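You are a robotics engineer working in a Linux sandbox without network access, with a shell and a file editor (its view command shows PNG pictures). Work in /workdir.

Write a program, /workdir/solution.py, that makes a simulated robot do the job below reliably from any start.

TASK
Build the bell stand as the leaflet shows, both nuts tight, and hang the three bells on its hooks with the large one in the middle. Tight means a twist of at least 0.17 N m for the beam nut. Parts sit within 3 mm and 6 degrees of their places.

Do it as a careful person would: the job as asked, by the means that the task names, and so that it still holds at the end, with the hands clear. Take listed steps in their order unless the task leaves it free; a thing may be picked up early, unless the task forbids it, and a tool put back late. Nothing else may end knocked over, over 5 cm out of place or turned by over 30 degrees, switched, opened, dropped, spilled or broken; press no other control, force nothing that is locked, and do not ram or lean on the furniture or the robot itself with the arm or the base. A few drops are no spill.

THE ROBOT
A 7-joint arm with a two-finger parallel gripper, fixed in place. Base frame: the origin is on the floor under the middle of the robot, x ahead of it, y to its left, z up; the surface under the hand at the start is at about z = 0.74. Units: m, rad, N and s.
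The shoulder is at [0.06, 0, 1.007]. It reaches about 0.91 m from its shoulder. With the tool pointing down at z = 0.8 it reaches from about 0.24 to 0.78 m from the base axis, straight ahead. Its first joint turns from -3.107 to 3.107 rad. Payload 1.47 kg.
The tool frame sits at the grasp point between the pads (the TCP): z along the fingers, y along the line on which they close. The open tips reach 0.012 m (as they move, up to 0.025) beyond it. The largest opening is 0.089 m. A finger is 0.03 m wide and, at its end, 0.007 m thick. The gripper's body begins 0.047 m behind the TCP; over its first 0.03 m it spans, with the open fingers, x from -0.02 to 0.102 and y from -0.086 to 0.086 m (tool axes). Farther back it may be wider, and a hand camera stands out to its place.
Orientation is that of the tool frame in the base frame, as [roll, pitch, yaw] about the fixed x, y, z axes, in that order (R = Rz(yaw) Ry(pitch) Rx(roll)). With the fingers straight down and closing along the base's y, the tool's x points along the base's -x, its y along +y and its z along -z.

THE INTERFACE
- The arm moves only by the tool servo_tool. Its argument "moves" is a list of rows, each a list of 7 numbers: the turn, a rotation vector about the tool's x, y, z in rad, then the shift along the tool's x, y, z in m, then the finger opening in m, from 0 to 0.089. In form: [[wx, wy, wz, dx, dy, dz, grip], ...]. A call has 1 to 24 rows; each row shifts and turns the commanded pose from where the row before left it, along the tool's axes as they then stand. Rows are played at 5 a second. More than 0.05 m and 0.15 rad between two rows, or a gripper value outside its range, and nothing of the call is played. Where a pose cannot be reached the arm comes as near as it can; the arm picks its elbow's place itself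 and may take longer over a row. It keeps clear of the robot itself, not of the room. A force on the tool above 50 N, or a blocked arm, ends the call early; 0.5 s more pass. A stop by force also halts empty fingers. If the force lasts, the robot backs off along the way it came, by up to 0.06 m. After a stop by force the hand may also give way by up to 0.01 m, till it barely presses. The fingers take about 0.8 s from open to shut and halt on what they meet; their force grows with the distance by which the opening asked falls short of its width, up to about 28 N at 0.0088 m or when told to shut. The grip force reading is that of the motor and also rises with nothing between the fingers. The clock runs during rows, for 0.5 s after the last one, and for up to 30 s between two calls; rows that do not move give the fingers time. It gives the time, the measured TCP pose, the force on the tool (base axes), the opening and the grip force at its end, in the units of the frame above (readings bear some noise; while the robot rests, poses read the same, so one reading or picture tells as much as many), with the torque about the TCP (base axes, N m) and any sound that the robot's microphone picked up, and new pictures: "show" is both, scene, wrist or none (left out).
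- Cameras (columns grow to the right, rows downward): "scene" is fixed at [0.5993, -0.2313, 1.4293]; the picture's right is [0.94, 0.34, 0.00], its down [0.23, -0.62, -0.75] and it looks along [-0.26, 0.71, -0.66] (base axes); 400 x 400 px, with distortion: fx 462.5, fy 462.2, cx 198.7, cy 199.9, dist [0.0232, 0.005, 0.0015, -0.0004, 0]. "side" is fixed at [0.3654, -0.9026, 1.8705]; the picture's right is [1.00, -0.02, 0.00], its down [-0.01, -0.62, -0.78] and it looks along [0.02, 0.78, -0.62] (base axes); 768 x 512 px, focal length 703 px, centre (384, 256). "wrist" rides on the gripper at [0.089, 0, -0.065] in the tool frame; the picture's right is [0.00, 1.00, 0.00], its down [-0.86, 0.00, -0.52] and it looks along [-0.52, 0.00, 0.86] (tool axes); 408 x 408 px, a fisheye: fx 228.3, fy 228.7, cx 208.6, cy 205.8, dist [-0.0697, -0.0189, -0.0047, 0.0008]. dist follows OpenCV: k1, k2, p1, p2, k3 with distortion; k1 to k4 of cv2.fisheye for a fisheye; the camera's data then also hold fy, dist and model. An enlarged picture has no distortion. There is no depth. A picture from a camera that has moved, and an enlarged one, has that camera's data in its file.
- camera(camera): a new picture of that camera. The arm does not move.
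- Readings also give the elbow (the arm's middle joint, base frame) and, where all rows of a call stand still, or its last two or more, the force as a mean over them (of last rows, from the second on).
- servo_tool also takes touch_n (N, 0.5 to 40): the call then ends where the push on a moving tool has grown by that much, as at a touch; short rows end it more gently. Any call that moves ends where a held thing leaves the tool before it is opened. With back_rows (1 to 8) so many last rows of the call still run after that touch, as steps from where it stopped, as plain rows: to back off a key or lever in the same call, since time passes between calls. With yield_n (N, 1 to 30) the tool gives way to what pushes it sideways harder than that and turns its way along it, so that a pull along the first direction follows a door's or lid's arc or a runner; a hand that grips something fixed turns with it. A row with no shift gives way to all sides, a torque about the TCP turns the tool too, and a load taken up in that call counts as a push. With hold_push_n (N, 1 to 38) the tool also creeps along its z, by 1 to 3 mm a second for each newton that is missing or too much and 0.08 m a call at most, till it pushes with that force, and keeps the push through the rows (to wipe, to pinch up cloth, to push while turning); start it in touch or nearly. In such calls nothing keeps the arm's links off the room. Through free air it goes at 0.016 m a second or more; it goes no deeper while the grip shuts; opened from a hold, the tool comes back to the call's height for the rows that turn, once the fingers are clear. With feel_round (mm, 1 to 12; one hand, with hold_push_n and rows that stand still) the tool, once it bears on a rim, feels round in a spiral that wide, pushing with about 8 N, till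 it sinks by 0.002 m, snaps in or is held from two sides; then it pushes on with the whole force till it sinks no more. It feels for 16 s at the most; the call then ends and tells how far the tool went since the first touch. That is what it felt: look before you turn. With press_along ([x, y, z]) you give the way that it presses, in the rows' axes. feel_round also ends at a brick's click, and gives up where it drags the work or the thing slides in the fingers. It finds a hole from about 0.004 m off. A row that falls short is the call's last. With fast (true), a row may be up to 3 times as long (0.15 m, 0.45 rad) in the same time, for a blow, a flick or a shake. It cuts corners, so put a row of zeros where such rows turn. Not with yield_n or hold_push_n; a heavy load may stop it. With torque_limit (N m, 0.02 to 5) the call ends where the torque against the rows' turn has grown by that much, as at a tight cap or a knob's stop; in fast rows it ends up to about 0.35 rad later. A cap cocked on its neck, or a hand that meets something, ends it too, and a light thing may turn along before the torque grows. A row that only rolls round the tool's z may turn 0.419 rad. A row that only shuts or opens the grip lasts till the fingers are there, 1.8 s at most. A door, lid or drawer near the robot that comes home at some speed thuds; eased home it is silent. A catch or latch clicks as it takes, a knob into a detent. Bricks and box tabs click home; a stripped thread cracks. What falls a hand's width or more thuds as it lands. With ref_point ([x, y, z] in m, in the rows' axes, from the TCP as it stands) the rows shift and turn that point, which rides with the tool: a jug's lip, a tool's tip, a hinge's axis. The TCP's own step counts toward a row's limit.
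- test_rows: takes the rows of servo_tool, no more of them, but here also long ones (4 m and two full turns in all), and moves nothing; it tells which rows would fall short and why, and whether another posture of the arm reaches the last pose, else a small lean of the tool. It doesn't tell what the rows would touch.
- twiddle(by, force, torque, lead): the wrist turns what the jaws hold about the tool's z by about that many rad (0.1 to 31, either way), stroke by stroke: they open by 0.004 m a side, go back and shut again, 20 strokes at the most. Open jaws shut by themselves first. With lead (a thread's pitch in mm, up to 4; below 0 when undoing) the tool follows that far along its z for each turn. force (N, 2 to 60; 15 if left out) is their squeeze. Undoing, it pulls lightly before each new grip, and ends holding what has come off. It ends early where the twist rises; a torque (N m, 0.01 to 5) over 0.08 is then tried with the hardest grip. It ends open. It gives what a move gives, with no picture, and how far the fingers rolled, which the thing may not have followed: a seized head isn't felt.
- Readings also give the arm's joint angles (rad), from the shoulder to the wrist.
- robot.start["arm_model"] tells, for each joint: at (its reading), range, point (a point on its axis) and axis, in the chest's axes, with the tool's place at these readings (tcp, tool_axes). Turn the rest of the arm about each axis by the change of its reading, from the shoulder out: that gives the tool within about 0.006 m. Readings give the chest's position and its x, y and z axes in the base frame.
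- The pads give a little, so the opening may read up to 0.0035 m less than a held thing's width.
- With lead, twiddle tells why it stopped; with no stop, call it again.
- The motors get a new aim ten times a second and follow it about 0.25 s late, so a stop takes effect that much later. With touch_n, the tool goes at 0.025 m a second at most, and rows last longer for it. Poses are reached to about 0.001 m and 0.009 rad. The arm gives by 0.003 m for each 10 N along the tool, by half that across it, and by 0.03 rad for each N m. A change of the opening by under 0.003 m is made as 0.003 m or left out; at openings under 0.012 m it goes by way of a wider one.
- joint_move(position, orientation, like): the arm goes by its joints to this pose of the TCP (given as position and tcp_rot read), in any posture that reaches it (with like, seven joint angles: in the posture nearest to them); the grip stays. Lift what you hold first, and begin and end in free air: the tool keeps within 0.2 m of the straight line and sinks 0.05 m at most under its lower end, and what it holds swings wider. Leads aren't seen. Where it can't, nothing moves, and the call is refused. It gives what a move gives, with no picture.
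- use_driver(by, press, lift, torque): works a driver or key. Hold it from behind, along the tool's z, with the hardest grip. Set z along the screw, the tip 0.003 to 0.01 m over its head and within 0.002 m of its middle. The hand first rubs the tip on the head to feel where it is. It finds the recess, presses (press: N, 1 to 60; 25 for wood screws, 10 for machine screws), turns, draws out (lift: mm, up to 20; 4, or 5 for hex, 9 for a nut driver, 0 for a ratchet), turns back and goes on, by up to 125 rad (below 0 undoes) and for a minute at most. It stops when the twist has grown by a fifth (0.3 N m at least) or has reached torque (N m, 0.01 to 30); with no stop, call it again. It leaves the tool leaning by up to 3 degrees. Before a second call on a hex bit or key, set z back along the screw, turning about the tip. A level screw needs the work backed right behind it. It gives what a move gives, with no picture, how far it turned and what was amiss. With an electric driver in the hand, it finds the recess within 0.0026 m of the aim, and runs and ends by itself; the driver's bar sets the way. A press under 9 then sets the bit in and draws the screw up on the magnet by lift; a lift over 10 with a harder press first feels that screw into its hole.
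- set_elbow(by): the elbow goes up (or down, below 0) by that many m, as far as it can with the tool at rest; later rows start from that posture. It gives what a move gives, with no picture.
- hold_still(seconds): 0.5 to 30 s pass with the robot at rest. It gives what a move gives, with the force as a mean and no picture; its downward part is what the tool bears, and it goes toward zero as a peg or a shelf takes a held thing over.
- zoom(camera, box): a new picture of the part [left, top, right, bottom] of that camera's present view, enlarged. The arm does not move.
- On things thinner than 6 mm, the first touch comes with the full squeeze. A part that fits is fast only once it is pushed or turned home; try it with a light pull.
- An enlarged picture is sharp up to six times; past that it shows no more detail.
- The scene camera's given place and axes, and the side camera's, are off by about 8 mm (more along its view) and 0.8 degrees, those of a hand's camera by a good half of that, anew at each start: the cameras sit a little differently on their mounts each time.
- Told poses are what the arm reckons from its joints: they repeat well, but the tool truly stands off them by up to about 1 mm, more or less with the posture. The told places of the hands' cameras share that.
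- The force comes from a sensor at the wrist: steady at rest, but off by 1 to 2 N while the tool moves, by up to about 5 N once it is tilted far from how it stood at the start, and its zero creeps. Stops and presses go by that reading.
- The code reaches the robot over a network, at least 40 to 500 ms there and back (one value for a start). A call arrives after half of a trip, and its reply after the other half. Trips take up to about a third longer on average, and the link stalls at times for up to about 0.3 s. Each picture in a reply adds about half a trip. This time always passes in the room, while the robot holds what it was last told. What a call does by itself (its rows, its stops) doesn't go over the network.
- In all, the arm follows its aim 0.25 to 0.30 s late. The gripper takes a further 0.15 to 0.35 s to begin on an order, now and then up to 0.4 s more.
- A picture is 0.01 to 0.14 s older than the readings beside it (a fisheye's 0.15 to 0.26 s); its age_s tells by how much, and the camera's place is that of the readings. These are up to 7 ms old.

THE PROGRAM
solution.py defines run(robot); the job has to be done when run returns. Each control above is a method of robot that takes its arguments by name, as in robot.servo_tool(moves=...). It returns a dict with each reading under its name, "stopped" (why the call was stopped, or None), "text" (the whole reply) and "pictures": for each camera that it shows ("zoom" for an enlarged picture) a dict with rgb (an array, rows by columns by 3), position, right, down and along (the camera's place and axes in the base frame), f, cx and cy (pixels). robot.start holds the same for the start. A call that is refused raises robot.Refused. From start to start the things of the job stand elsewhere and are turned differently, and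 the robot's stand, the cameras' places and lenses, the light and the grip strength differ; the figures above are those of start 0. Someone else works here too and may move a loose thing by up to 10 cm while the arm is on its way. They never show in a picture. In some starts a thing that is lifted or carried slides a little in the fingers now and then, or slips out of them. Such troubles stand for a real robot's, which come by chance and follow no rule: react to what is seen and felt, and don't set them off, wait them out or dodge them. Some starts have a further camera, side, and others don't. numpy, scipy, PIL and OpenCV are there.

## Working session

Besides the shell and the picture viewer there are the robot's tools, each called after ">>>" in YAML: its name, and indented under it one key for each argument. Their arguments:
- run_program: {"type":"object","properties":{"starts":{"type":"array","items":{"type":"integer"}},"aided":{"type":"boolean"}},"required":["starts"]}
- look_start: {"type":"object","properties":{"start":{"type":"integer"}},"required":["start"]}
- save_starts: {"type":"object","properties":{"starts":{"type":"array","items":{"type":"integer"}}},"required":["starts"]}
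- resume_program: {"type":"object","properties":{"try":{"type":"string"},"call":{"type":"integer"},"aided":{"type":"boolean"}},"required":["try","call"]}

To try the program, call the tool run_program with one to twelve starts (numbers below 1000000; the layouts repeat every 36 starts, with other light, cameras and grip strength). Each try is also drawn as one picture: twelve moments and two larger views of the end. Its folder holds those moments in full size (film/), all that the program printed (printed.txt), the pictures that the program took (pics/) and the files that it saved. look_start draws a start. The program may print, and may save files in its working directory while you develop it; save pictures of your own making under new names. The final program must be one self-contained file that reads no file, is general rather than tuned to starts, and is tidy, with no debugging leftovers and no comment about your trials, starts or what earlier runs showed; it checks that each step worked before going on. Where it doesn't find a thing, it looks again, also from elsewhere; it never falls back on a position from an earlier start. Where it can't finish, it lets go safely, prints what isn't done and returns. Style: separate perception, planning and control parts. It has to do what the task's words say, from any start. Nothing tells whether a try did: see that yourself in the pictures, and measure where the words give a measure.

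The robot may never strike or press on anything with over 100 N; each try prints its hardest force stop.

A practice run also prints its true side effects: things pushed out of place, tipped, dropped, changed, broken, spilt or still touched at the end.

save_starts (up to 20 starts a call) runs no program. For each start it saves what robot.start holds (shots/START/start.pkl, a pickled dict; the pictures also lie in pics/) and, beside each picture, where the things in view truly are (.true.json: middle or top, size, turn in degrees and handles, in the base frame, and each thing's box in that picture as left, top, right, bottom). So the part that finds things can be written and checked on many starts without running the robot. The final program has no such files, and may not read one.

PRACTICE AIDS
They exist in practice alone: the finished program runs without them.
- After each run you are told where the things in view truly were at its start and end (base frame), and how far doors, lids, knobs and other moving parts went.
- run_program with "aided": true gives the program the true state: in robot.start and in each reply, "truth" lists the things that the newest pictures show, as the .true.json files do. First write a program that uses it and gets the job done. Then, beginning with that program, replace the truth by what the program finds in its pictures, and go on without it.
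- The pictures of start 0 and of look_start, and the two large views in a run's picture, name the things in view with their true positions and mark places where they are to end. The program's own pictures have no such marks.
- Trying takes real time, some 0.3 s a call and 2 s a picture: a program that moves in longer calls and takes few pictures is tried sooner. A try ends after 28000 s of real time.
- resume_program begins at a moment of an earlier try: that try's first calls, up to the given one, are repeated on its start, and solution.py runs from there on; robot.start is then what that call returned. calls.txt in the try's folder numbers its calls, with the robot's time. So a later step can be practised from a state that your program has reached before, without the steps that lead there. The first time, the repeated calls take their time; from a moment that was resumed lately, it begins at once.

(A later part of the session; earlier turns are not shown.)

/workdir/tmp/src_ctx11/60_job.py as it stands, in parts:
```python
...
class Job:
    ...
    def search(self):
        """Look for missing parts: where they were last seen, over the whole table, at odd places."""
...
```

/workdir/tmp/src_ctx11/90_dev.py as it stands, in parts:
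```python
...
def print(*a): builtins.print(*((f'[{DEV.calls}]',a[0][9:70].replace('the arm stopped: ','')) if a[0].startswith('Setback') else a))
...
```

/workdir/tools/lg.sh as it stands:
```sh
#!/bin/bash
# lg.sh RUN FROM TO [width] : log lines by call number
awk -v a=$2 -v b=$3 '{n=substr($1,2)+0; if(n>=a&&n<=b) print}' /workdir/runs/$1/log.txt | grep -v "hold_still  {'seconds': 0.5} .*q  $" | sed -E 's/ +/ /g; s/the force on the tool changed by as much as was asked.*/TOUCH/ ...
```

```bash
cd /workdir && cat src/60_job.py
```

```text
# ======================================================================================
# The job
# ======================================================================================

MOST_STEPS, MOST_SETBACKS = 200, 15  # in all, and since a part last went into its seat
MOST_TRIES, MOST_DOUBTS = 2, 3
SNUG, TIGHT, FULL_TWIST = 0.08, 0.18, 0.35  # N m
SLID = 1.5 * MM  # a change of the fingers' opening that tells of a part sliding between them


class Job:
    """Goes through the leaflet's steps, and checks each before it begins the next."""

    def __init__(self, robot):
        self.scene, self.arm = Scene(), Arm(robot.start)
        self.hand = Hand(robot, self.arm)
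        self.eyes, self.planner = Eyes(robot, self.hand, self.scene), Planner(self.scene, self.arm)
        self.move = None  # what is being done with the part in the hand
        self.tries = 0  # how often it has been offered to its seat
        self.doubts = 0  # how often a part could not be made out in the hand, since the last was seated
        self.stand_lost = False  # whether the stand did not show where it was expected
        self.way_out = []  # poses that lead from a tight place back to free air

    # ---- getting about

    def travel(self, tool, opening=OPEN):
        """Take the empty hand to a pose in free air on a clear path; it arrives so far open."""
        hand = self.hand
        hand.fingers(min(opening, hand.opening))
        self.follow(self.planner.path(hand.joints, tool, round(hand.width, 3)), tool)
        hand.fingers(opening)

    def haul(self, tool):
        """Take the hand and its load to a pose in free air, low over the table if that can be done.

        Returns whether the load stayed put between the fingers; the hand halts where it does not.
        """
        hand, width = self.hand, self.hand.width
        stops = self.planner.low_way(hand.aim, tool, round(width, 3))
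        if stops is None:
            self.follow(self.planner.path(hand.joints, tool, round(width, 3)), tool)
            return True
        for first in range(0, len(stops), 6):
            hand.go(stops[first:first + 6])
            if abs(hand.width - width) > SLID:
                return False
            self.mind_elbow()
        return True

    def mind_elbow(self):
        """Swing the elbow back, with the tool at rest, if it has drifted toward the robot's mast."""
        hand, tool = self.hand, self.hand.aim
        postures, strains = self.arm.solve([tool])
        if hand.joints[0] > 1.55 and strains[0] < np.inf:
            steps = int(abs(hand.joints[2] - postures[0, 2]) / 0.2) + 1
            with contextlib.suppress(NoWay):
                for joints in np.linspace(hand.joints, postures[0], steps + 1)[1:]:
                    hand.swing(tool, joints)

    def follow(self, postures, tool):
        """Go through some postures by the joints; where that is refused, the same way by the tool."""
        for pose, joints in zip([*self.arm.forward(np.array(postures))[0][:-1], tool], postures):
            try:
                self.hand.swing(pose, joints)
            except NoWay:
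                self.hand.go([*self.arm.forward(np.linspace(self.hand.joints, joints, 12))[0][1:-1], pose])

    def lookouts(self, bearings):
        """Go from pose to pose high over the table, for a wide view on each bearing."""
        for bearing in np.array(bearings) * DEG:
            tool = hand_pose(self.arm.shoulder + 0.47 * heading(bearing) + 0.075 * Z, bearing, 28 * DEG)
            with contextlib.suppress(NoWay):
                if self.scene.leaflet is None:
                    self.follow(in_steps([self.hand.joints, self.arm.solve([tool])[0][0]]), tool)
                else:
                    self.travel(tool)
                yield

    def looks_at(self, point, count, distance=0.3):
        """Go to poses from which the camera sees a point, each from another side."""
        options, chosen = self.planner.viewpoints(point, distance, self.hand.joints), []
        while options and len(chosen) < count:
            novelty = [min((np.linalg.norm(turn_between(tool, other) * (2, 2, 1)) for other in chosen),
                           default=0) for tool in options]
            tool = options.pop(np.argmax(novelty))
            with contextlib.suppress(NoWay):
                self.travel(tool)
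                chosen.append(tool)
                yield

    # ---- finding the things

    def survey(self):
        """Find the leaflet and the base, calibrate the camera on the base, and find the parts."""
        hand, eyes, scene = self.hand, self.eyes, self.scene
        if scene.leaflet is None:
            hand.go([shift(max(scene.table + 0.35 - hand.pose[2, 3], 0) * Z) @ hand.pose], 0.04)
        views = []
        for bearings in ([85, 55, 25, -5], [-30, 10, 40, 70, 100]):
            views += [eyes.view() for _ in self.lookouts(bearings)]
            if eyes.size_up(views):
                break
        else:
            raise NotFound("the leaflet or the base was not found")
        base = scene.first("base")
        closer = [eyes.view(base.points[::10], 0.02) for _ in self.looks_at(base.centre - 0.03 * Z, 6, 0.33)]
        if not eyes.calibrate(closer):
            raise Trouble("the camera could not be calibrated")
        scene.leaflet = find_leaflet(views, scene.table)
        scene.wall = find_wall(views, scene.leaflet)
        self.search()
        scene.mark_ground()

    def search(self):
        """Look for missing parts: where they were last seen, over the whole table, at odd places."""
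        scene, odd_places = self.scene, []
        while scene.last_seen:
            self.hunt(*scene.last_seen.popitem())
        for _ in self.lookouts([-5, 25, 55, 85, 100, 70, 40, 10, -30] if scene.missing() else []):
            odd_places += self.eyes.scan()
            if not scene.missing():
                return
        places = [apply(scene.first("base").pose, [x, 0, 0.05]) for x in (-0.08, 0.08)]
        for place in odd_places:
            if all(np.linalg.norm((place - other)[:2]) > 0.1 for other in places):
                places.insert(-2, place)
        for place, kind in itertools.product(places[-6:], scene.missing()):
            self.hunt(kind, place)

    def hunt(self, kind, place):
        """Look round a place for a missing part, which may lean on another or be in a seat."""
        scene, part = self.scene, Part(kind, shift(place))
        if kind in scene.missing() and self.examine(part, place):
            part.seat = next((seat for seat in scene.open_seats()
                              if seat.kind == kind and scene.is_seated(part.pose, seat)), None)
            scene.parts.append(part)

    def examine(self, part, place):
        """Measure a part from several sides, first widely round a place. Returns whether it is there."""
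        below = np.array([*place[:2], self.scene.table])
        region = [place] + [below + 0.11 * heading(bearing * DEG) for bearing in range(0, 360, 45)]
        views = [self.eyes.view(np.array(region), part.shape.radius / 2)
                 for _ in self.looks_at((place + 3 * below) / 4, 4, 0.28 + part.shape.radius / 2)]
        if self.eyes.examine(views, part, place, 0.13) < 0.55:
            return False
        views = [self.eyes.view(part.centre[None], part.shape.radius + 0.015)
                 for _ in self.looks_at(part.centre, 4, 0.2 + part.shape.radius)]
        return self.eyes.examine(views, part, part.centre, 0.02) > 0.64

    def find_stand(self):
        """Look for the stand round where it was."""
        stand = self.scene.whole_stand()
        if not self.examine(stand, stand.centre):
            raise NotFound("the stand was not found")
        reversed_ends = stand.pose[:3, 0] @ self.scene.first("base").pose[:3, 0] < 0
        self.scene.move_base(stand.pose @ spin(np.pi * reversed_ends * Z))
        self.stand_lost = False

    def find_again(self, part, search):
        """Measure where a part rests that the hand has just left, or look round for it."""
        if not self.eyes.locate(part, search):
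            self.scene.lose(part)
            self.eyes.scan()

    # ---- taking a part

    def fetch(self):
        """Take up the next part, or move it to where it can be taken."""
        scene, planner = self.scene, self.planner
        seats = scene.open_seats()
        parts = [part for part in scene.loose() if part.kind in {seat.kind for seat in seats}]
        if not parts:
            missing = scene.missing()
            self.search()
            if scene.missing() == missing and seats[0].kind not in {part.kind for part in scene.loose()}:
                raise NotFound(f"no {seats[0].kind} was found")
            return
        plan = planner.next_move(parts, seats, self.hand.joints)
        if plan is None:
            return planner.shunned.clear() if planner.shunned else self.nudge(parts)
        part, self.move = plan
        grasp = self.move.grasp
        if (self.come_to(part, part.pose @ inverse(grasp.grip), grasp.opening)
                and planner.pick_room(part, grasp, Room(scene, self.arm, part)) > -1 * MM):
            self.pick(part, grasp)
            if self.move.seat is None:  # so that no detour is made again and again
                planner.shun_attempt()
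            if grasp.drag:
                self.slide(part)

    def come_to(self, part, tool, opening):
        """Bring the hand before a pose at a part. Returns whether the part is still as it was."""
        scene, before, known = self.scene, part.pose, len(self.scene.parts)
        self.planner.attempt = tool
        self.travel(tool @ BACK_OFF, opening)
        self.eyes.scan()
        if part in scene.parts:
            plain = self.eyes.locate(part, needed=0.8) and (part.lies_plainly or not scene.by_plate(part))
            if not plain and not part.examined:
                scene.lose(part)
        return (part in scene.parts and len(scene.parts) >= known
                and near(before, part.pose, 12 * MM, 15 * DEG))

    def nudge(self, parts):
        """Push or roll a part out that lies too close to something for the fingers to get round it."""
        hand, scene = self.hand, self.scene
        part, nudge = next(((part, nudge) for part in parts if (nudge := self.planner.nudge(part))),
                           (parts[0], None))
        if nudge is None:
            scene.lose(part)
            raise NotFound(f"no way was found to move the {part.kind}")
        before = part.centre
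        if not self.come_to(part, nudge.tool, 0.0):
            return
        start = shift(part.centre - before) @ nudge.tool
        part.pose = shift(nudge.way / 2) @ part.pose
        scene.lose(part)
        if nudge.pressing:
            self.reach_in(shift(3 * MM * Z) @ start)
            hand.feel([shift(-3 * MM * Z) @ start], 2.0)
            hand.line([shift(nudge.way) @ hand.aim], 3 * MM, hold_push_n=4.0)
            self.way_out = [hand.pose @ BACK_OFF]
        else:
            self.reach_in(start)
            hand.line([shift(nudge.way) @ start], 3 * MM, touch_n=6.0)
            self.way_out = [start, start @ BACK_OFF]
        self.back_out()

    def reach_in(self, tool):
        """Bring the open fingers gently round something."""
        self.way_out = [tool @ BACK_OFF]
        self.hand.go([tool @ blend(np.eye(4), BACK_OFF, 0.65)])
        if not self.hand.feel([tool]):
            raise Trouble("the fingers met something on their way in")

    def pick(self, part, grasp):
        hand, scene = self.hand, self.scene
        part.examined = False
        self.reach_in(part.pose @ inverse(grasp.grip))
        hand.fingers(0.0)
        if hand.empty or not (grasp.drag or -6 * MM < hand.width - grasp.width < 3 * MM):
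            raise Trouble(f"the fingers missed the {part.kind}")
        self.move = self.move._replace(grasp=grasp._replace(width=hand.width))
        scene.held, scene.grip, self.tries = part, grasp.grip, 0
        self.way_out = [LIFT @ hand.aim]

    def let_go(self, opening):
        """Open the fingers and back the hand off."""
        hand, scene = self.hand, self.scene
        if scene.held:
            scene.held.pose, scene.held = hand.pose @ scene.grip, None
        hand.fingers(opening)
        self.way_out = [hand.aim @ BACK_OFF]
        self.back_out()

    def back_out(self):
        """Leave a tight place, unless something has a firm hold on the hand."""
        stops, self.way_out = self.way_out, []
        if stops and not self.hand.feel(stops, 12.0) and "force" in self.hand.reading["stopped"]:
            self.way_out = stops[-1:]
            raise Trouble("the hand was held back")

    def slide(self, part):
        *level, down = self.planner.way_to_goal(part, self.move)
        if self.hand.feel(level, 10.0):
            self.hand.feel([down], 3.0)
        self.let_go(self.move.grasp.opening)
        self.find_again(part, 15 * MM)

    # ---- placing a part

    def deliver(self, seats):
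        """Bring the part in the hand to its seat, or to the table for a better grasp."""
        part = self.scene.held
        self.back_out()
        self.carry(part, [seat for seat in seats if seat.kind == part.kind])
        if self.move.seat is None:
            return self.put_down(part)
        self.tries += 1
        (self.hang if part.kind in BELLS else self.lower_on_rods)(part)
        self.let_go(self.move.grasp.opening)
        part.seat, self.doubts = self.move.seat, 0
        part.pose = shift(THREAD * (part.kind == "nut") * Z) @ self.move.goal
        self.confirm(part)

    def check_grip(self):
        """Measure how the part lies in the hand. If it has slid, its goal has to be chosen anew.

        One that cannot be made out has probably sagged, and goes to the table to be taken afresh.
        """
        hand, scene, grasp = self.hand, self.scene, self.move.grasp
        made_out = self.eyes.check_grip()
        if hand.empty:
            raise Trouble(f"the {scene.held.kind} has left the hand")
        if not made_out and self.move.seat and self.doubts < MOST_DOUBTS:
            self.tries, self.doubts = MOST_TRIES, self.doubts + 1
            scene.held.pose = shift(-0.01 * Z) @ scene.held.pose
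            scene.grip = inverse(hand.pose) @ scene.held.pose
        steady = near(grasp.grip, scene.grip, 6 * MM, 4 * DEG) and abs(hand.width - grasp.width) < SLID
        self.move = self.move._replace(grasp=grasp._replace(grip=scene.grip, width=hand.width),
                                       goal=self.move.goal if steady else None)

    def check_goal(self):
        """Look at what is round the goal, and measure a seat anew.

        If the stand does not show, the part goes to the table, so that an empty hand can look for it.
        """
        base = self.scene.first("base")
        before = base.pose
        self.eyes.scan()
        if self.move.seat and self.eyes.check_stand():
            self.move = self.move._replace(goal=base.pose @ inverse(before) @ self.move.goal)
        elif self.move.seat:
            self.planner.shun_attempt()
            self.move, self.tries, self.stand_lost = self.move._replace(goal=None), MOST_TRIES, True

    def goal_holds(self, part):
        return (self.move.goal is not None
                and self.planner.place_room(part, self.move, Room(self.scene, self.arm)) > -1 * MM)

    def carry(self, part, seats):
        """Bring the part before its goal, and measure both from there."""
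        planner = self.planner
        self.check_grip()
        for _ in range(6):
            if not self.goal_holds(part):
                self.move = planner.onward(self.move.grasp, seats, self.tries < MOST_TRIES)
            hover, *_, planner.attempt = planner.way_to_goal(part, self.move)
            if arrived := self.haul(hover):
                self.check_goal()
            self.check_grip()
            if (arrived and self.goal_holds(part)
                    and near(hover, planner.way_to_goal(part, self.move)[0], 0.01, 8 * DEG)):
                return
        raise Trouble(f"the {part.kind} did not get to its place")

    def put_down(self, part):
        tool = self.move.goal @ inverse(self.scene.grip)
        self.way_out = [LIFT @ tool]
        self.hand.go([shift(0.015 * Z) @ tool])
        self.hand.feel([shift(-0.7 * MM * Z) @ tool], 3.0)
        self.let_go(self.move.grasp.opening)
        part.pose = self.planner.at_rest(part.pose)
        self.find_again(part, 10 * MM)

    def short_of_goal(self):
        """How far the held part is above its goal."""
        self.hand.settle()
        if self.hand.empty:
            raise Trouble(f"the {self.scene.held.kind} has left the hand")
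        miss = (self.hand.pose @ self.scene.grip - self.move.goal)[:3, 3]
        if np.hypot(*miss[:2]) > 8 * MM or miss[2] < -4.5 * MM:
            raise Trouble(f"the {self.scene.held.kind} has gone past its seat")
        return miss[2]

    def lower_on_rods(self, part):
        """Lower a pillar or the beam over the rods till it bears, or start a nut on its thread."""
        hand, hover = self.hand, self.planner.way_to_goal(part, self.move)[0]
        holes = [(x, 0, 0) for x in (-ROD_OFFSET, ROD_OFFSET)] if part.kind == "beam" else [(0, 0, 0)]
        entry = shift(-18 * MM * Z) @ hover
        hand.go([hover, entry], 5 * MM)
        hand.trim(entry, apply(self.scene.grip, holes))
        self.way_out = [hover]
        at_tip = ROD_TOP - SEAT_HEIGHT[part.kind] - 4 * MM
        for attempt in range(5):
            if attempt:
                hand.feel_round((5 if self.short_of_goal() > at_tip else 2.5) * MM)
            hand.feel([shift(-(self.short_of_goal() + 6.5 * MM) * Z) @ hand.aim], 5.0)
            short = self.short_of_goal()
            if part.kind == "nut" and short < THREAD + 4.5 * MM and self.start_thread():
                return
            if part.kind != "nut" and short < (4 if attempt else 2) * MM:
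                return
        raise Trouble(f"the {part.kind} did not go onto its rod")

    def start_thread(self):
        """Turn the nut onto the rod's tip. Returns whether it then stands a light pull."""
        hand = self.hand
        turn = np.clip(2.6 - hand.joints[6], 0, 1.5)
        start = hand.aim
        hand.go([start @ spin(turn * Z) @ shift(turn / (2 * np.pi) * PITCH * Z)])
        caught = not hand.line([shift(3 * MM * Z) @ hand.aim], 0.5 * MM, touch_n=3.0)
        if not caught:
            hand.go([shift(3 * MM * Z) @ start])
            hand.feel([shift(-2 * MM * Z) @ start])
        return caught

    def hang(self, part):
        """Pass a bell's ring over its hook and lower it into the hook's dip."""
        hand, stops = self.hand, self.planner.way_to_goal(part, self.move)
        hand.go([stops[0], blend(stops[0], stops[1], 0.5)])
        for k in range(1, len(stops)):
            self.way_out = stops[:k][::-1]
            if not hand.feel([stops[k]], 3.0) and not near(hand.pose, stops[-1], 3.5 * MM, 5 * DEG):
                raise Trouble(f"the {part.kind} met something on its way to the hook")
        if not hand.reading["stopped"]:
            hand.line([shift(-6.5 * MM * Z) @ hand.aim], 1 * MM, touch_n=3.0)
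        self.short_of_goal()

    def square_up(self, bell):
        """Turn a bell that hangs askew till its ring lies along the beam."""
        hand, scene = self.hand, self.scene
        bell.corrections += 1
        self.travel(self.planner.grasp_in_seat(bell, hand.joints) @ BACK_OFF, RING_OPENING)
        self.confirm(bell)
        tool = self.planner.grasp_in_seat(bell, hand.joints)
        turn = spin(-scene.twist(bell) * Z, apply(bell.pose, RING_HEIGHT[bell.kind] * Z))
        self.travel(tool @ BACK_OFF, RING_OPENING)
        self.reach_in(tool)
        hand.fingers(0.0)
        hand.feel([turn @ tool])
        bell.pose = turn @ bell.pose
        self.let_go(RING_OPENING)
        self.confirm(bell)

    def tighten(self, nut):
        """Run a started nut down to the beam and twist it as hard as the fingers can."""
        hand, scene = self.hand, self.scene
        tool = self.planner.grasp_in_seat(nut, hand.joints)
        self.travel(tool @ BACK_OFF, NUT_OPENING)
        self.confirm(nut)
        seat_height = scene.seat_pose(nut.seat)[2, 3]
        gap = np.clip(nut.pose[2, 3] - seat_height, 0, THREAD)
        tool = shift([*nut.pose[:2, 3], seat_height + gap + 2 * MM] - (tool @ NUT_GRIP)[:3, 3]) @ tool
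        self.travel(tool @ BACK_OFF, NUT_OPENING)
        self.reach_in(tool)
        firm = False
        if hand.screw(2 * np.pi * (gap + 2.5 * MM) / PITCH, SNUG, PITCH):
            for _ in range(3):
                hand.screw(10.0, FULL_TWIST)
                if firm := hand.screw(0.8, TIGHT):
                    break
        nut.pose = shift((hand.pose[2, 3] - tool[2, 3]) * Z) @ nut.pose
        self.let_go(NUT_OPENING)
        self.confirm(nut)
        nut.tight = firm and nut.pose[2, 3] - seat_height < THREAD / 2
        if not nut.tight:
            raise Trouble(f"the {nut.seat.name} is not tight yet")

    # ---- checking

    def confirm(self, part):
        """Make sure that a part is in its seat, by looks from other sides if need be."""
        for _ in itertools.chain([None], self.looks_at(part.centre, 4, 0.22)):
            if self.eyes.check_seat(part):
                return
        self.find_stand()
        if not self.eyes.check_seat(part):
            self.scene.lose(part)
            raise Trouble(f"the {part.seat.name} is not in its place")

    def inspect(self):
        """Look the finished stand over."""
        beam = self.scene.first("beam")
        for _ in self.looks_at(apply(beam.pose, [0, -0.03, -0.03]), 1):
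            self.eyes.check_stand()
        for seat in itertools.chain(*STEPS[2:]):
            self.confirm(self.scene.in_seat(seat))

    # ---- the whole

    def step(self):
        """Do the next thing that is due. Returns whether the job is done."""
        scene = self.scene
        seats = scene.open_seats()
        if scene.ground is None:
            self.survey()
        elif scene.held:
            self.deliver(seats)
        elif self.stand_lost:
            self.find_stand()
        elif scene.last_seen:
            self.search()
        elif scene.slack_nuts():
            self.tighten(scene.slack_nuts()[0])
        elif scene.askew_bells():
            self.square_up(scene.askew_bells()[0])
        elif seats:
            self.fetch()
        else:
            self.inspect()
            return not scene.askew_bells()
        return False

    def recover(self):
        """After a setback, get the hand back to free air, with its part if that comes along."""
        hand, scene = self.hand, self.scene
        hand.settle()
        if not (scene.held and hand.empty):
            self.planner.shun_attempt()
        if scene.held:
            self.move = self.move._replace(goal=None)
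            with contextlib.suppress(Trouble):
                if not hand.empty:
                    return self.back_out()
            hand.settle()
            scene.held.pose = hand.pose @ scene.grip
            scene.lose(scene.held)
            scene.held, self.way_out = None, [hand.pose @ BACK_OFF]
        if not hand.empty:
            hand.fingers(min(hand.width + 14 * MM, OPEN))
        with contextlib.suppress(Trouble):
            self.back_out()
        self.way_out = []

    def withdraw(self):
        """Put down what is still held, and leave the table with the hand open and high."""
        hand, scene = self.hand, self.scene
        self.recover()
        if scene.held:
            with contextlib.suppress(Trouble):
                self.deliver([])
            self.recover()
        if scene.held:  # with no free spot in reach, it is lowered till it bears
            hand.feel([shift((scene.table - hand.pose[2, 3]) * Z) @ hand.aim])
            self.let_go(min(hand.width + 14 * MM, OPEN))
        next(self.lookouts([np.clip(hand.joints[0] / DEG, -30, 90), 30]), None)
        return True

    def persist(self, action, patience):
        """Repeat an action till it tells that it is done, or till setbacks wear the patience out."""
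        left, shaken, least_undone = patience, False, len(self.scene.undone())
        for _ in range(MOST_STEPS):
            try:
                if shaken:
                    self.recover()
                shaken = False
                if action():
                    return
            except Exception as trouble:
                print(f"Setback: {trouble}.")
                left, shaken = left - (5 if isinstance(trouble, NotFound) else 1), True
                if left <= 0:
                    return
            if len(self.scene.undone()) < least_undone:
                left, least_undone = patience, len(self.scene.undone())

    def run(self):
        self.persist(self.step, MOST_SETBACKS)
        self.persist(self.withdraw, 3)
        left = self.scene.undone()
        print("Not done: " + ", ".join(left) + "." if left else "The stand is built and the bells hang.")


def run(robot):
    Job(robot).run()
```

```bash
cd /workdir && cat > tmp/tight.py <<'EOF'
import glob,re,sys
rows=[]
for d in sorted(glob.glob('runs/03[1-9]_*')):
    L=open(d+'/log.txt').read().split('\n')
    g=[float(m.group(1)) for l in L if (m:=re.search(r' w 0\.02[45]\d* +([\d.]+) ',re.sub(' +',' ',l))) and float(m.group(1))>15]
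    seq=''
    for l in L:
        if 'twiddle' in l and "'torque': 0.18" in l:
            r=re.search(r'fingers rolled: ([\d.]+)',l)
            seq+=(' OK' if 'rose' in l else ' no')+'(%s)'%r.group(1)[:4]
    if g: rows.append((sorted(g)[len(g)//2],d,seq))
for r in sorted(rows): print(r)
EOF
python3 tmp/tight.py; cat src/50_control.py
```

```text
(21.8, 'runs/036_start112', ' OK(0.01) OK(0.01)')
(21.9, 'runs/033_start93', ' OK(0.01) OK(0.01)')
(21.9, 'runs/036_start109', ' OK(0.34) no(0.80) no(0.80) no(0.80) no(0.80) OK(0.27)')
(22.9, 'runs/031_start76', ' OK(0.01) OK(0.01) OK(0.01)')
(22.9, 'runs/036_start116', ' OK(0.26) OK(0.01)')
(23.8, 'runs/033_start85', ' OK(0.01) OK(0.01)')
(24.7, 'runs/034_start85', '')
(24.8, 'runs/036_start108', ' OK(0.03) OK(0.03)')
(25.9, 'runs/033_start87', ' OK(0.01) OK(0.01)')
(25.9, 'runs/036_start110', ' OK(0.01) no(0.80) OK(0.01)')
(26.0, 'runs/032_start82', '')
(26.9, 'runs/036_start96', ' OK(0.01) OK(0.15)')
(27.8, 'runs/036_start95', ' OK(0.01) no(0.80) OK(0.01)')
(27.9, 'runs/033_start83', ' OK(0.01) OK(0.01)')
(27.9, 'runs/033_start84', ' OK(0.01) OK(0.01)')
(27.9, 'runs/033_start88', ' OK(0.01) OK(0.15)')
(27.9, 'runs/033_start90', ' OK(0.01) OK(0.01)')
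(27.9, 'runs/033_start91', ' OK(0.01) OK(0.01)')
(27.9, 'runs/033_start92', ' OK(0.24) OK(0.01)')
(27.9, 'runs/033_start94', ' OK(0.01) OK(0.0)')
(27.9, 'runs/036_start111', ' OK(0.41) OK(0.0)')
(27.9, 'runs/036_start113', ' OK(0.03) OK(0.27)')
(27.9, 'runs/036_start114', ' OK(0.01) OK(0.0)')
(27.9, 'runs/036_start115', ' OK(0.01) OK(0.17)')
(27.9, 'runs/036_start97', ' no(0.80) OK(0.01) no(0.80) OK(0.01)')
(28.0, 'runs/033_start86', ' OK(0.01) OK(0.01)')
(28.0, 'runs/033_start89', ' OK(0.12) OK(0.01)')
# ======================================================================================
# Control
# ======================================================================================

class Hand:
    """Moves the tool and the fingers, and keeps their latest readings."""

    def __init__(self, robot, arm):
        self.robot, self.arm, self.reading = robot, arm, robot.start
        self.order, self.opening = self.told_pose, OPEN  # what the arm and the fingers were last told
        self.settled = True

    @property
    def told_pose(self):
        return frame(Rotation.from_euler("xyz", self.reading["tcp_rot"]).as_matrix(),
                     self.reading["position"])

    @property
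    def pose(self):
        return self.arm.amend(self.told_pose, self.joints)

    @property
    def aim(self):
        """The pose at which the arm is trying to hold the tool."""
        return self.arm.amend(self.order, self.joints)

    @property
    def joints(self):
        return np.array(self.reading["joint angles"])

    @property
    def width(self):
        return self.reading["gripper_width"]

    @property
    def empty(self):
        return self.opening > 0 or self.width < 1.5 * MM

    def call(self, control, **arguments):
        """Run one of the robot's controls. Returns whether it went to its end."""
        try:
            self.reading = getattr(self.robot, control)(**arguments)
        except self.robot.Refused as refusal:
            raise NoWay(f"{control} was refused: {refusal}") from None
        self.settled = control == "hold_still"
        if self.reading["stopped"] or "hold_push_n" in arguments or control == "twiddle":
            self.order = self.told_pose
        return not self.reading["stopped"]

    def settle(self):
        if not self.settled:
            self.call("hold_still", seconds=0.5)

    def line(self, stops, pace=0.02, **guard):
        """Go straight from stop to stop, by pace a row. Returns whether nothing ended that early."""
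        stops = [self.arm.amend(stop, self.joints, -1) for stop in stops]
        poses = list(straight_way([self.order, *stops], pace, min(6 * pace, 0.14)))
        steps = [inverse(a) @ b for a, b in zip(poses, poses[1:])]
        rows = [[*Rotation.from_matrix(step[:3, :3]).as_rotvec().tolist(), *step[:3, 3].tolist(),
                 self.opening] for step in steps]
        for first in range(0, len(rows), 24):
            self.order = poses[min(first + 24, len(rows))]
            if not self.call("servo_tool", moves=rows[first:first + 24], **guard):
                return False
        return True

    def go(self, stops, pace=0.02):
        """Go straight from stop to stop through free air."""
        if not self.line(stops, pace):
            raise Trouble(f"the arm stopped: {self.reading['stopped']}")

    def feel(self, stops, force=4.0):
        """Go slowly through some stops. Returns whether that was done with no touch."""
        return self.line(stops, 5 * MM, touch_n=force)

    def feel_round(self, reach):
        """Press what is held down lightly, and circle till its hole has found the rod."""
        self.call("servo_tool", moves=[[0, 0, 0, 0, 0, 0, self.opening]] * 3, hold_push_n=8.0,
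                  feel_round=reach / MM, press_along=(-self.pose[2, :3]).tolist())

    def trim(self, tool, points):
        """Take out what the arm misses a pose by sideways, as it shows at some points of the tool."""
        for _ in range(2):
            self.settle()
            misses = apply(tool, points) - apply(self.pose, points)
            if np.linalg.norm(misses[:, :2], axis=1).max() < 0.6 * MM:
                break
            self.go([blend(self.aim, tool @ inverse(self.pose) @ self.aim, 0.7)])

    def swing(self, tool, joints):
        """Go by the joints to a pose, in the given posture."""
        tool = self.arm.amend(tool, joints, -1)
        orientation = Rotation.from_matrix(tool[:3, :3]).as_euler("xyz")
        if not self.call("joint_move", position=tool[:3, 3].tolist(),
                         orientation=orientation.tolist(), like=joints.tolist()):
            raise Trouble(f"the arm stopped: {self.reading['stopped']}")
        self.order = tool

    def fingers(self, opening):
        if opening != self.opening:
            self.opening = float(opening)
            self.call("servo_tool", moves=[[0, 0, 0, 0, 0, 0, self.opening]] * 3)

    def screw(self, angle, torque, pitch=0.0):
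        """Turn what is between the fingers, stroke by stroke, up to an angle or a torque.

        With a pitch the hand follows the thread; without one it grips as hard as it can.
        Returns whether the torque was reached.
        """
        manner = {"lead": pitch / MM} if pitch else {"force": 60.0}
        while angle > 0.2:
            free = self.call("twiddle", by=float(min(angle, 30)), torque=torque, **manner)
            self.opening = self.width
            if not free and ("twist" in self.reading["stopped"] or "too hard" in self.reading["stopped"]):
                return True
            if not free:
                raise Trouble(f"the turning stopped: {self.reading['stopped']}")
            angle -= max(self.reading["fingers rolled"], 1.0)
        return False
```

```bash
cd /workdir && ls runs/036_start109 && cat runs/036_start109/printed.txt && grep -n "twiddle" runs/036_start109/calls.txt | cut -c1-330; ls exp; sed -n 1,148p src/90_dev.py | cut -c1-220
```

```text
calls.txt
dbg
film
film.png
log.txt
pics
printed.txt
solution.py
[254] ex nut 0.98 [-5, 85, 12] 92
[331] the second nut is not tight yet.
The stand is built and the bells hang.
210:210 423.1 s twiddle
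211:211 484.6 s twiddle
212:212 520.9 s twiddle
213:213 568.3 s twiddle
214:214 584.4 s twiddle
319:319 843.9 s twiddle
320:320 905.0 s twiddle
321:321 930.5 s twiddle
322:322 979.5 s twiddle
323:323 1004.8 s twiddle
324:324 1049.7 s twiddle
325:325 1066.0 s twiddle
326:326 1122.7 s twiddle
327:327 1139.9 s twiddle
338:338 1167.6 s twiddle
339:339 1215.8 s twiddle
340:340 1224.0 s twiddle
341:341 1270.3 s twiddle
342:342 1293.0 s twiddle
drops.py
elbow.py
giveup.py
square.py
tight.py


# ---------------------------------------------------------------- development only
import os, pickle, time, traceback, glob
np.set_printoptions(suppress=True, linewidth=200, precision=4)
class DEV: fits=[]; calls=0; truth={}; job=None; n=0; log=None; clock=0; pics=0
def dlog(*a):
    DEV.log.write(f'[{DEV.calls} {DEV.clock:.0f}s] '+' '.join(str(x) for x in a)+'\n'); DEV.log.flush()
class Spy:
    def __init__(s, robot): s.r=robot; s.start=robot.start; s.Refused=robot.Refused
    def __getattr__(s, name):
        def f(**k):
            DEV.calls+=1
            try: r=getattr(s.r,name)(**k)
            except s.r.Refused as e: dlog('REFUSED',name,e); raise
            for t in r.get('truth') or []: DEV.truth.setdefault(t['name'],[]); 
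            if r.get('truth'): DEV.last=r['truth']
            if 'position' in r:
                DEV.clock=r['clock']
                extra=[l for l in r['text'].split('\n') if l.split(':')[0] not in ('clock','position','tcp_rot','contact_force','torque','gripper_width','grasp_force','joint angles','elbow','chest position','chest axes',
                if name!='hold_still' or extra or DEV.job.scene.held:
                    dlog(' ',name,len(k.get('moves',[])) or '',{a:b for a,b in k.items() if a not in ('moves','position','orientation','like')} or '',r['position'],'F',r.get('mean force',r['contact_force']),'T',r['torque
            else: DEV.pics+=1; DEV.pic=list(r['pictures'].values())[0] if r.get('pictures') else None
            return r
        return f
NAMES={'bell stand base':'base','hook beam':'beam','brass pillar':'pillar','beam nut':'nut'}
def versus(kind,pose):
    c=apply(pose,SHAPES[kind].centre-(kind=='base')*.006*Z); ts=[t for t in getattr(DEV,'last',[]) if NAMES.get(t['name'],t['name'])==kind]
    me=f"{c.round(4).tolist()} yaw {np.degrees(azimuth(pose[:3,0] if pose[2,2]>.7 else pose[:3,2])):.1f} tilt {np.degrees(np.arccos(min(1,pose[2,2]))):.1f}"
    if not ts: return me
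    t=min(ts,key=lambda t:np.linalg.norm(t['centre']-c)); return me+f" ERR {((c-t['centre'])*1e3).round(1).tolist()} true yaw {t['yaw']} tilt {t['tilt']}"
def dsave(tag,view,parts,matches=()):
    im=view.image[...,2::-1].clip(0,255).astype(np.uint8).copy()
    for p in parts:
        for u in outline(view,p.shape,p.pose)[1]: im[min(int(u[1]+.5),im.shape[0]-1),min(int(u[0]+.5),im.shape[1]-1)]=(255,160,0) if matches else (0,255,0)
    for m in matches:
        for u,o,w in zip(m.pixels-m.offsets[:,None]*m.normals,m.offsets/np.maximum(m.tolerance,1e-6),m.weights):
            im[int(u[1]+.5),int(u[0]+.5)]=(0,255,0) if abs(o)<1 and w>.08 else (0,0,255)
    cv2.putText(im,f'{DEV.calls} {tag}',(3,14),0,.5,(0,255,255)); cv2.imwrite(f'dbg/{DEV.calls:04d}_{tag.replace(" ","")}.jpg',im,[1,93])
def state(job):
    sc=job.scene
    return dict(parts=[(p.kind,p.pose,tuple(p.seat) if p.seat else None) for p in sc.parts],tight=[p.tight for p in sc.parts],move=job.move and (tuple(job.move.grasp),job.move.goal,job.move.seat and tuple(job.move.seat))
def restore(scene,camera,s):
    scene.parts=[Part(k,p) for k,p,_ in s['parts']]
    for p,x in zip(scene.parts,s['parts']): p.seat=Seat(*x[2]) if x[2] else None
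    for p,t in zip(scene.parts,s.get('tight',[])): p.tight=t
    for p,t in zip(scene.parts,s.get('examined',[])): p.examined=t
    scene.held=None if s['held'] is None else scene.parts[s['held']]
    scene.grip,scene.table,scene.leaflet,scene.wall=s['grip'],s['table'],s['leaflet'],s['wall']
    if s['ground']: scene.ground=Solid.__new__(Solid); scene.ground.__dict__.update(s['ground'])
    camera.error,camera.tint=s['error'],s['tint']; camera.arm.offsets=s.get('offsets',np.zeros(7))
def patch(owner,name):
    def deco(f):
        g=globals()[name] if owner is None else getattr(owner,name)
        h=lambda *a,**k:f(g,*a,**k)
        if owner is None: globals()[name]=h
        else: setattr(owner,name,h)
    return deco
def install():
    @patch(Eyes,'view')
    def _(g,self,*a,**k):
        v=g(self,*a,**k); DEV.view=v
        if v is not None: pickle.dump((DEV.pic,v.opening,state(DEV.job),getattr(DEV,'last',None)),open(f'dbg/{DEV.calls:04d}.pkl','wb'))
        return v
    @patch(None,'fit_pose')
    def _(g,sc,shape,prior,search):
        DEV.fit=g(sc,shape,prior,search); DEV.fits.append(DEV.fit); return DEV.fit
    @patch(None,'identify')
    def _(g,sc,point,kinds,*a):
        p=g(sc,point,kinds,*a); dsave('id '+(p.kind if p else 'none'),sc.view,[p] if p else [])
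        dlog('identify',point.round(3),p and (p.kind,versus(p.kind,p.pose),np.round(support([match_edges(sc,p.shape,p.pose,3)]),2))); return p
    @patch(Eyes,'fit')
    def _(g,self,part,*a,**k):
        was=part.pose; DEV.fits=[]; r=g(self,part,*a,**k)
        if DEV.view is not None:
            pose,m=next((f for f in DEV.fits if f[0] is r),DEV.fits[0]); dsave('fit '+part.kind+(' BAD' if r is None else ''),DEV.view,[Part(part.kind,pose,part.shape)],m)
            if part is self.scene.held: was=DEV.view.tool@self.scene.grip; d=DEV.view.tool[:3,:3].T
            else: d=np.eye(3)
            dlog('fit',part.kind,'held' if part is self.scene.held else '','BAD' if r is None else '',np.round(support(m),2),[round(float(support(f[1])[0]),2) for f in DEV.fits] if len(DEV.fits)>1 else '','moved',(d@(pos
        return r
    @patch(Eyes,'scan')
    def _(g,self,*a,**k):
        was=list(self.scene.parts); views=[]; ov=self.view
        self.view=lambda *a,**k:(views.append(ov(*a,**k)),views[-1])[1]
        t=time.process_time(); r=g(self,*a,**k); del self.view
        dsave('scan',views[0],self.scene.parts); dlog('scan gone',[(p.kind,p.centre.round(3)) for p in was if p not in self.scene.parts],'missing',self.scene.missing(),f'{time.process_time()-t:.1f}s'); return r
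    @patch(Eyes,'calibrate')
    def _(g,self,views):
        r=g(self,views); b=self.scene.first('base')
        for k,v in enumerate(views): dsave(f'cal{k}',v,[b],[match_edges(Scenery(v,self.scene,[]),b.shape,b.pose,3)])
        dlog('calibrated',r,(self.camera.error*1e3).round(1),(self.camera.arm.offsets[1:6]*1e3).round(1),round(self.scene.table,4),versus('base',b.pose),[np.round(support([match_edges(Scenery(v,self.scene,[]),b.shape,b.p
    @patch(Planner,'next_move')
    def _(g,self,*a):
        t=time.process_time(); r=g(self,*a)
        if r is None: dlog('PLAN none',f'{time.process_time()-t:.1f}s'); return r
        part,m=r; lean=lambda t:round(np.degrees(np.arctan2(t[2,0],-t[2,2])))
        dlog('PLAN',part.kind,part.centre.round(3),'drag' if m.grasp.drag else '',round(m.grasp.width*1e3),'lean',lean(part.pose@inverse(m.grasp.grip)),'->',m.seat.name if m.seat else m.goal[:3,3].round(3),'lean',lean(m.
    @patch(Job,'step')
    def _(g,self):
        seats=self.scene.open_seats(); pickle.dump(state(self),open(f'dbg/state_{DEV.calls:04d}.pkl','wb')); dlog('STEP','held' if self.scene.held else '',[s.name for s in seats])
        if STOP and seats and seats[0].kind==STOP: raise SystemExit
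        return g(self)
    @patch(Planner,'onward')
    def _(g,self,*a):
        t=time.process_time(); m=g(self,*a); dlog('ONWARD',m.seat.name if m.seat else m.goal[:3,3].round(3),f'cost {m.cost:.1f} {time.process_time()-t:.1f}s'); return m
    @patch(Planner,'low_way')
    def _(g,self,a,*k):
        t=time.process_time(); r=g(self,a,*k); sc=self.scene
        dlog('LOW',r and [round((Part(sc.held.kind,x@sc.grip).points[:,2].min()-sc.table)*100) for x in r],f'{time.process_time()-t:.1f}s'); return r
    @patch(Eyes,'examine')
    def _(g,self,views,part,place,radius):
        t=time.process_time(); r=g(self,views,part,place,radius); b=self.scene.first('base').pose
        for k,v in enumerate(views[:2]):
            if v: dsave(f'ex{k} {part.kind}',v,[part] if r else [])
        dlog('EXAMINE',part.kind,radius,len(views),round(r,2),r and versus(part.kind,part.pose),'rel',(apply(inverse(b),part.centre)*1e3).round(),f'{time.process_time()-t:.1f}s')
        if radius<.1 or r<.55: print(f'[{DEV.calls}] ex',part.kind,round(r,2),(apply(inverse(b),part.centre)*1e3).round().astype(int).tolist(),round(part.tip/DEG))
        return r
    @patch(Planner,'nudge')
    def _(g,self,part):
        t=time.process_time(); r=g(self,part); dlog('NUDGE',r and (r.tool[:3,3].round(3),r.way.round(3),r.pressing),f'{time.process_time()-t:.1f}s'); print('nudge',r and ((r.way*1e3).round().tolist(),r.pressing)); return
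    @patch(Job,'persist')
    def _(g,self,action,most):
        def act():
            try: return action()
            except Trouble: raise
            except Exception: dlog('BUG',traceback.format_exc()); print(traceback.format_exc()[-500:]); raise SystemExit
        return g(self,act,most)
    @patch(Job,'short_of_goal')
    def _(g,self):
        r=g(self); dlog('short',round(r*1e3,1)); return r
    @patch(Trouble,'__init__')
    def _(g,self,*a): dlog('raise',*a); g(self,*a)
import builtins
def print(*a): builtins.print(*((f'[{DEV.calls}]',a[0][9:70].replace('the arm stopped: ','')) if a[0].startswith('Setback') else a))
def run(robot):
    global MOST_SETBACKS; MOST_SETBACKS=8
    os.makedirs('dbg',exist_ok=True); DEV.log=open('log.txt','w'); install(); spy=Spy(robot)
    if RESUME:
        now=robot.start; spy.start=pickle.load(open(f'/workdir/runs/{RESUME[0]}/dbg/start.pkl','rb')); DEV.calls=RESUME[1]
    pickle.dump(spy.start,open('dbg/start.pkl','wb')); job=DEV.job=Job(spy)
    if RESUME:
        s=pickle.load(open(f'/workdir/runs/{RESUME[0]}/dbg/state_{RESUME[1]:04d}.pkl','rb')); restore(job.scene,job.eyes.camera,s)
        job.hand.reading=robot.hold_still(seconds=0.5); DEV.calls+=1; job.hand.order,job.hand.opening=s['aim'],s['opening']; job.way_out=s.get('way_out',[]); job.scene.last_seen=s['last_seen'] if isinstance(s['last_seen'
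        if m:=s.get('move'): job.move=Move(Grasp(*m[0]),m[1],m[2] and Seat(*m[2]),0)
    try: (EXPERIMENT or Job.run)(job)
    except SystemExit: pass
    except Exception: print(traceback.format_exc()[-700:])
    pickle.dump(state(job),open(f'dbg/state_{DEV.calls:04d}.pkl','wb')); dlog('END',f'cpu {time.process_time():.0f}s pics {DEV.pics}')
```

```bash
cd /workdir && cat exp/tight.py; ls runs/036_start109/dbg/state_03*; tools/lg.sh 031_start76 0 9999 260 | grep -E "twiddle|YAW|yaw" | head -60; tools/lg.sh 036_start109 205 222 260
```

```text
def EXPERIMENT(job):
    hand,scene=job.hand,job.scene
    def yaw():
        r=job.hand.robot.camera(camera='wrist')
        t=[t for t in r['truth'] if t['name']=='beam nut' and np.linalg.norm(np.array(t['centre'][:2])-hand.pose[:2,3])<.02]
        return t and (t[0]['yaw'],t[0]['centre'][2])
    def tw(**k):
        hand.call('twiddle',**k); hand.opening=hand.width; r=hand.reading
        builtins.print(k,r['fingers rolled'],r.get('strokes'),(r['stopped'] or '')[:70],yaw())
    def probe(n=8):
        hand.fingers(0.0); hand.settle(); t0=np.array(hand.reading['torque']); a=hand.aim; out=[]
        for k in range(1,n+1):
            hand.line([a@spin(k*0.05*Z)],0.002); hand.call('hold_still',seconds=0.5); out.append(round(float(hand.reading['torque'][2]-t0[2]),2))
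        g=hand.reading['grasp_force']; hand.fingers(0.038); hand.go([a]); builtins.print('probe',g,out,yaw())
    @patch(Hand,'screw')
    def _(g,self,angle,torque,pitch=0.0):
        if pitch:
            r=g(self,angle,torque,pitch); builtins.print('snug',r,yaw())
            for k in range(3):
                tw(by=3.0,torque=0.35,force=60.0); tw(by=0.8,torque=0.18,force=60.0)
            tw(by=0.8,torque=0.2,force=60.0); tw(by=0.8,torque=0.22,force=60.0)
            probe()
            tw(by=7.0,torque=0.35,force=60.0)
            tw(by=7.0,torque=0.35)
            probe()
            raise SystemExit
    job.run()
runs/036_start109/dbg/state_0312.pkl
runs/036_start109/dbg/state_0331.pkl
runs/036_start109/dbg/state_0346.pkl
runs/036_start109/dbg/state_0355.pkl
runs/036_start109/dbg/state_0376.pkl
runs/036_start109/dbg/state_0384.pkl
[205 338s] fit nut [ 0.88 219.2 ] [0.88,0.88,0.88,0.89,0.88] moved [ 0.1 -0.2 -0. ] [ 0. -0. 0.] [0.5132,0.1077,0.9007] yaw 93.9 tilt 0.2 ERR [0.2,-0.3,0.7] true yaw -133.0 tilt 0
[209 406s] twiddle {'by': 30.0,'torque': 0.08,'lead': 1.0} [0.5132,0.1073,0.9095] F [-0.35,0.08,0.27] T [-0.02,-0.02,0.01] w 0.038 0.1 q fingers rolled: 16.232 | strokes: 6
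[210 469s] twiddle {'by': 30.0,'torque': 0.08,'lead': 1.0} [0.5135,0.1077,0.9069] F [0.01,0.04,0.21] T [-0.02,0.01,0.01] w 0.038 0.1 q fingers rolled: 15.708 | strokes: 6
[211 506s] twiddle {'by': 20.445813269908832,'torque': 0.08,'lead': 1.0} [0.5138,0.1076,0.9068] F [0.19,-0.25,-0.01] T [0.04,0.05,0.01] w 0.0384 0.0 q fingers rolled: 4.922 | strokes: 4 | stopped: the twist at the wrist rose to the torque asked for
[213 527s] twiddle {'by': 3.0,'torque': 0.35,'force': 60.0} [0.5132,0.1077,0.9066] F [0.0,0.34,-0.02] T [0.02,0.08,0.02] w 0.038 0.1 q fingers rolled: 3.002 | strokes: 3
[215 540s] twiddle {'by': 0.8,'torque': 0.18,'force': 60.0} [0.5133,0.1076,0.9065] F [-0.1,0.2,-0.3] T [-0.01,-0.03,0.02] w 0.038 0.1 q fingers rolled: 0.017 | strokes: 2 | stopped: the twist at the wrist rose to the torque asked for
[217 560s] twiddle {'by': 3.0,'torque': 0.35,'force': 60.0} [0.5134,0.108,0.9063] F [-0.23,0.29,0.0] T [-0.02,-0.03,0.02] w 0.0384 0.0 q fingers rolled: 3.002 | strokes: 2
[219 574s] twiddle {'by': 0.8,'torque': 0.18,'force': 60.0} [0.5133,0.1077,0.9062] F [-0.09,0.16,0.05] T [-0.02,0.0,0.02] w 0.0384 0.0 q fingers rolled: 0.017 | strokes: 2 | stopped: the twist at the wrist rose to the torque asked for
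[221 602s] twiddle {'by': 3.0,'torque': 0.35,'force': 60.0} [0.513,0.1073,0.906] F [-0.15,0.7,-0.11] T [-0.05,0.01,0.01] w 0.038 0.1 q fingers rolled: 3.002 | strokes: 3
[223 617s] twiddle {'by': 0.8,'torque': 0.18,'force': 60.0} [0.513,0.1074,0.906] F [-0.33,0.11,0.11] T [0.0,-0.04,0.02] w 0.038 0.1 q fingers rolled: 0.017 | strokes: 2 | stopped: the twist at the wrist rose to the torque asked for
[225 630s] twiddle {'by': 0.8,'torque': 0.2,'force': 60.0} [0.5129,0.107,0.906] F [-0.32,-0.07,0.02] T [-0.02,-0.02,0.02] w 0.0384 0.0 q fingers rolled: 0.0 | strokes: 2 | stopped: the twist at the wrist rose to the torque asked for
[227 654s] twiddle {'by': 0.8,'torque': 0.22,'force': 60.0} [0.5129,0.1072,0.906] F [0.05,0.03,0.18] T [-0.01,0.02,0.01] w 0.038 0.1 q fingers rolled: 0.279 | strokes: 2 | stopped: the twist at the wrist rose to the torque asked for
[250 727s] twiddle {'by': 7.0,'torque': 0.35,'force': 60.0} [0.5134,0.1075,0.9046] F [-0.43,0.05,0.81] T [-0.03,-0.05,0.01] w 0.038 0.0 q fingers rolled: 6.999 | strokes: 4
[252 756s] twiddle {'by': 7.0,'torque': 0.35} [0.5128,0.1074,0.9037] F [-0.29,0.47,0.51] T [-0.04,-0.04,0.02] w 0.038 0.0 q fingers rolled: 3.107 | strokes: 4 | stopped: it turns too hard,or the strokes slip,at about 0.28 N m
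[206 355s] fit nut [ 0.9 165.7] [0.9,0.9,0.9,0.89,0.9] moved [ 0.2 -0. -0. ] [ 0. -0.1 -0. ] [0.4376,0.0796,0.9003] yaw -63.6 tilt 0.2 ERR [-0.4,1.6,0.3] true yaw 78.0 tilt 0
[207 357s] joint_move [0.4381,0.0786,0.9831] F [0.0,0.2,0.4] T [-0.02,-0.01,0.0] w 0.0388 0.1 q [0.19,-0.29,0.02,2.29,0.0,1.14,2.03] 
[208 358s] servo_tool 2 [0.4381,0.0785,0.9583] F [0.2,0.2,0.5] T [-0.03,0.03,0.01] w 0.0388 0.0 q 
[209 361s] servo_tool 10 {'touch_n': 4.0} [0.4385,0.0788,0.9125] F [0.4,0.3,0.7] T [-0.06,0.04,0.0] w 0.0388 0.1 q 
[210 423s] twiddle {'by': 30.0,'torque': 0.08,'lead': 1.0} [0.4383,0.078,0.9108] F [0.4,0.1,0.14] T [0.0,0.05,0.0] w 0.0384 0.0 q fingers rolled: 16.406 | strokes: 6
[211 485s] twiddle {'by': 30.0,'torque': 0.08,'lead': 1.0} [0.438,0.0781,0.9093] F [0.66,0.27,-0.08] T [-0.01,0.11,0.0] w 0.0384 0.0 q [-0.16,-0.22,0.35,2.44,0.09,0.91,2.67] fingers rolled: 15.708 | strokes: 6
[212 521s] twiddle {'by': 22.274042735740764,'torque': 0.08,'lead': 1.0} [0.4387,0.0784,0.9085] F [0.46,0.12,0.09] T [-0.03,0.08,0.01] w 0.0384 0.0 q fingers rolled: 4.939 | strokes: 4 | stopped: the twist at the wrist rose to the torque asked for
[213 568s] twiddle {'by': 10.0,'torque': 0.35,'force': 60.0} [0.4378,0.0787,0.9079] F [0.54,0.24,0.14] T [-0.03,0.12,0.0] w 0.0384 0.1 q fingers rolled: 10.001 | strokes: 5
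[214 584s] twiddle {'by': 0.8,'torque': 0.18,'force': 60.0} [0.4381,0.0792,0.9079] F [0.7,0.11,0.02] T [-0.01,0.09,0.0] w 0.0384 0.1 q fingers rolled: 0.349 | strokes: 2 | stopped: the twist at the wrist rose to the torque asked for
[215 586s] servo_tool 3 [0.4381,0.0792,0.9078] F [0.63,0.14,0.03] T [-0.03,0.08,0.01] w 0.0384 0.0 q 
[216 590s] servo_tool 15 {'touch_n': 12.0} [0.4377,0.0789,0.9782] F [0.4,0.1,-0.1] T [-0.02,0.06,0.0] w 0.0381 0.0 q 
[218 591s] fit nut [ 0.91 181.4 ] moved [-0.4 -0.2 -1.2] [-0. 0.1 -0. ] [0.4373,0.0794,0.8943] yaw -63.6 tilt 0.2 ERR [-0.7,1.4,0.3] true yaw 89.0 tilt 0
[218 591s] STEP ['second nut']
[218 591s] PLAN nut [0.358 0.176 0.751] 25 lean -30 -> [0.533 0.401 0.739] lean 62 cost 5.5 0.5s
[219 595s] joint_move [0.4106,0.1763,0.9721] F [0.5,0.0,0.0] T [0.0,0.09,-0.01] w 0.0381 0.0 q [0.4,-0.23,0.15,2.27,-0.15,1.14,0.3] 
[220 597s] joint_move [0.3639,0.2734,0.9703] F [0.5,-0.6,-0.2] T [0.08,0.05,0.01] w 0.0381 0.1 q [0.88,-0.17,0.04,2.23,-0.39,1.16,-0.93] 
[221 598s] joint_move [0.3242,0.2045,0.8304] F [0.6,0.3,0.1] T [-0.03,0.09,-0.05] w 0.0381 0.1 q [0.85,-0.16,0.07,2.7,-0.78,0.78,-0.92] 
```

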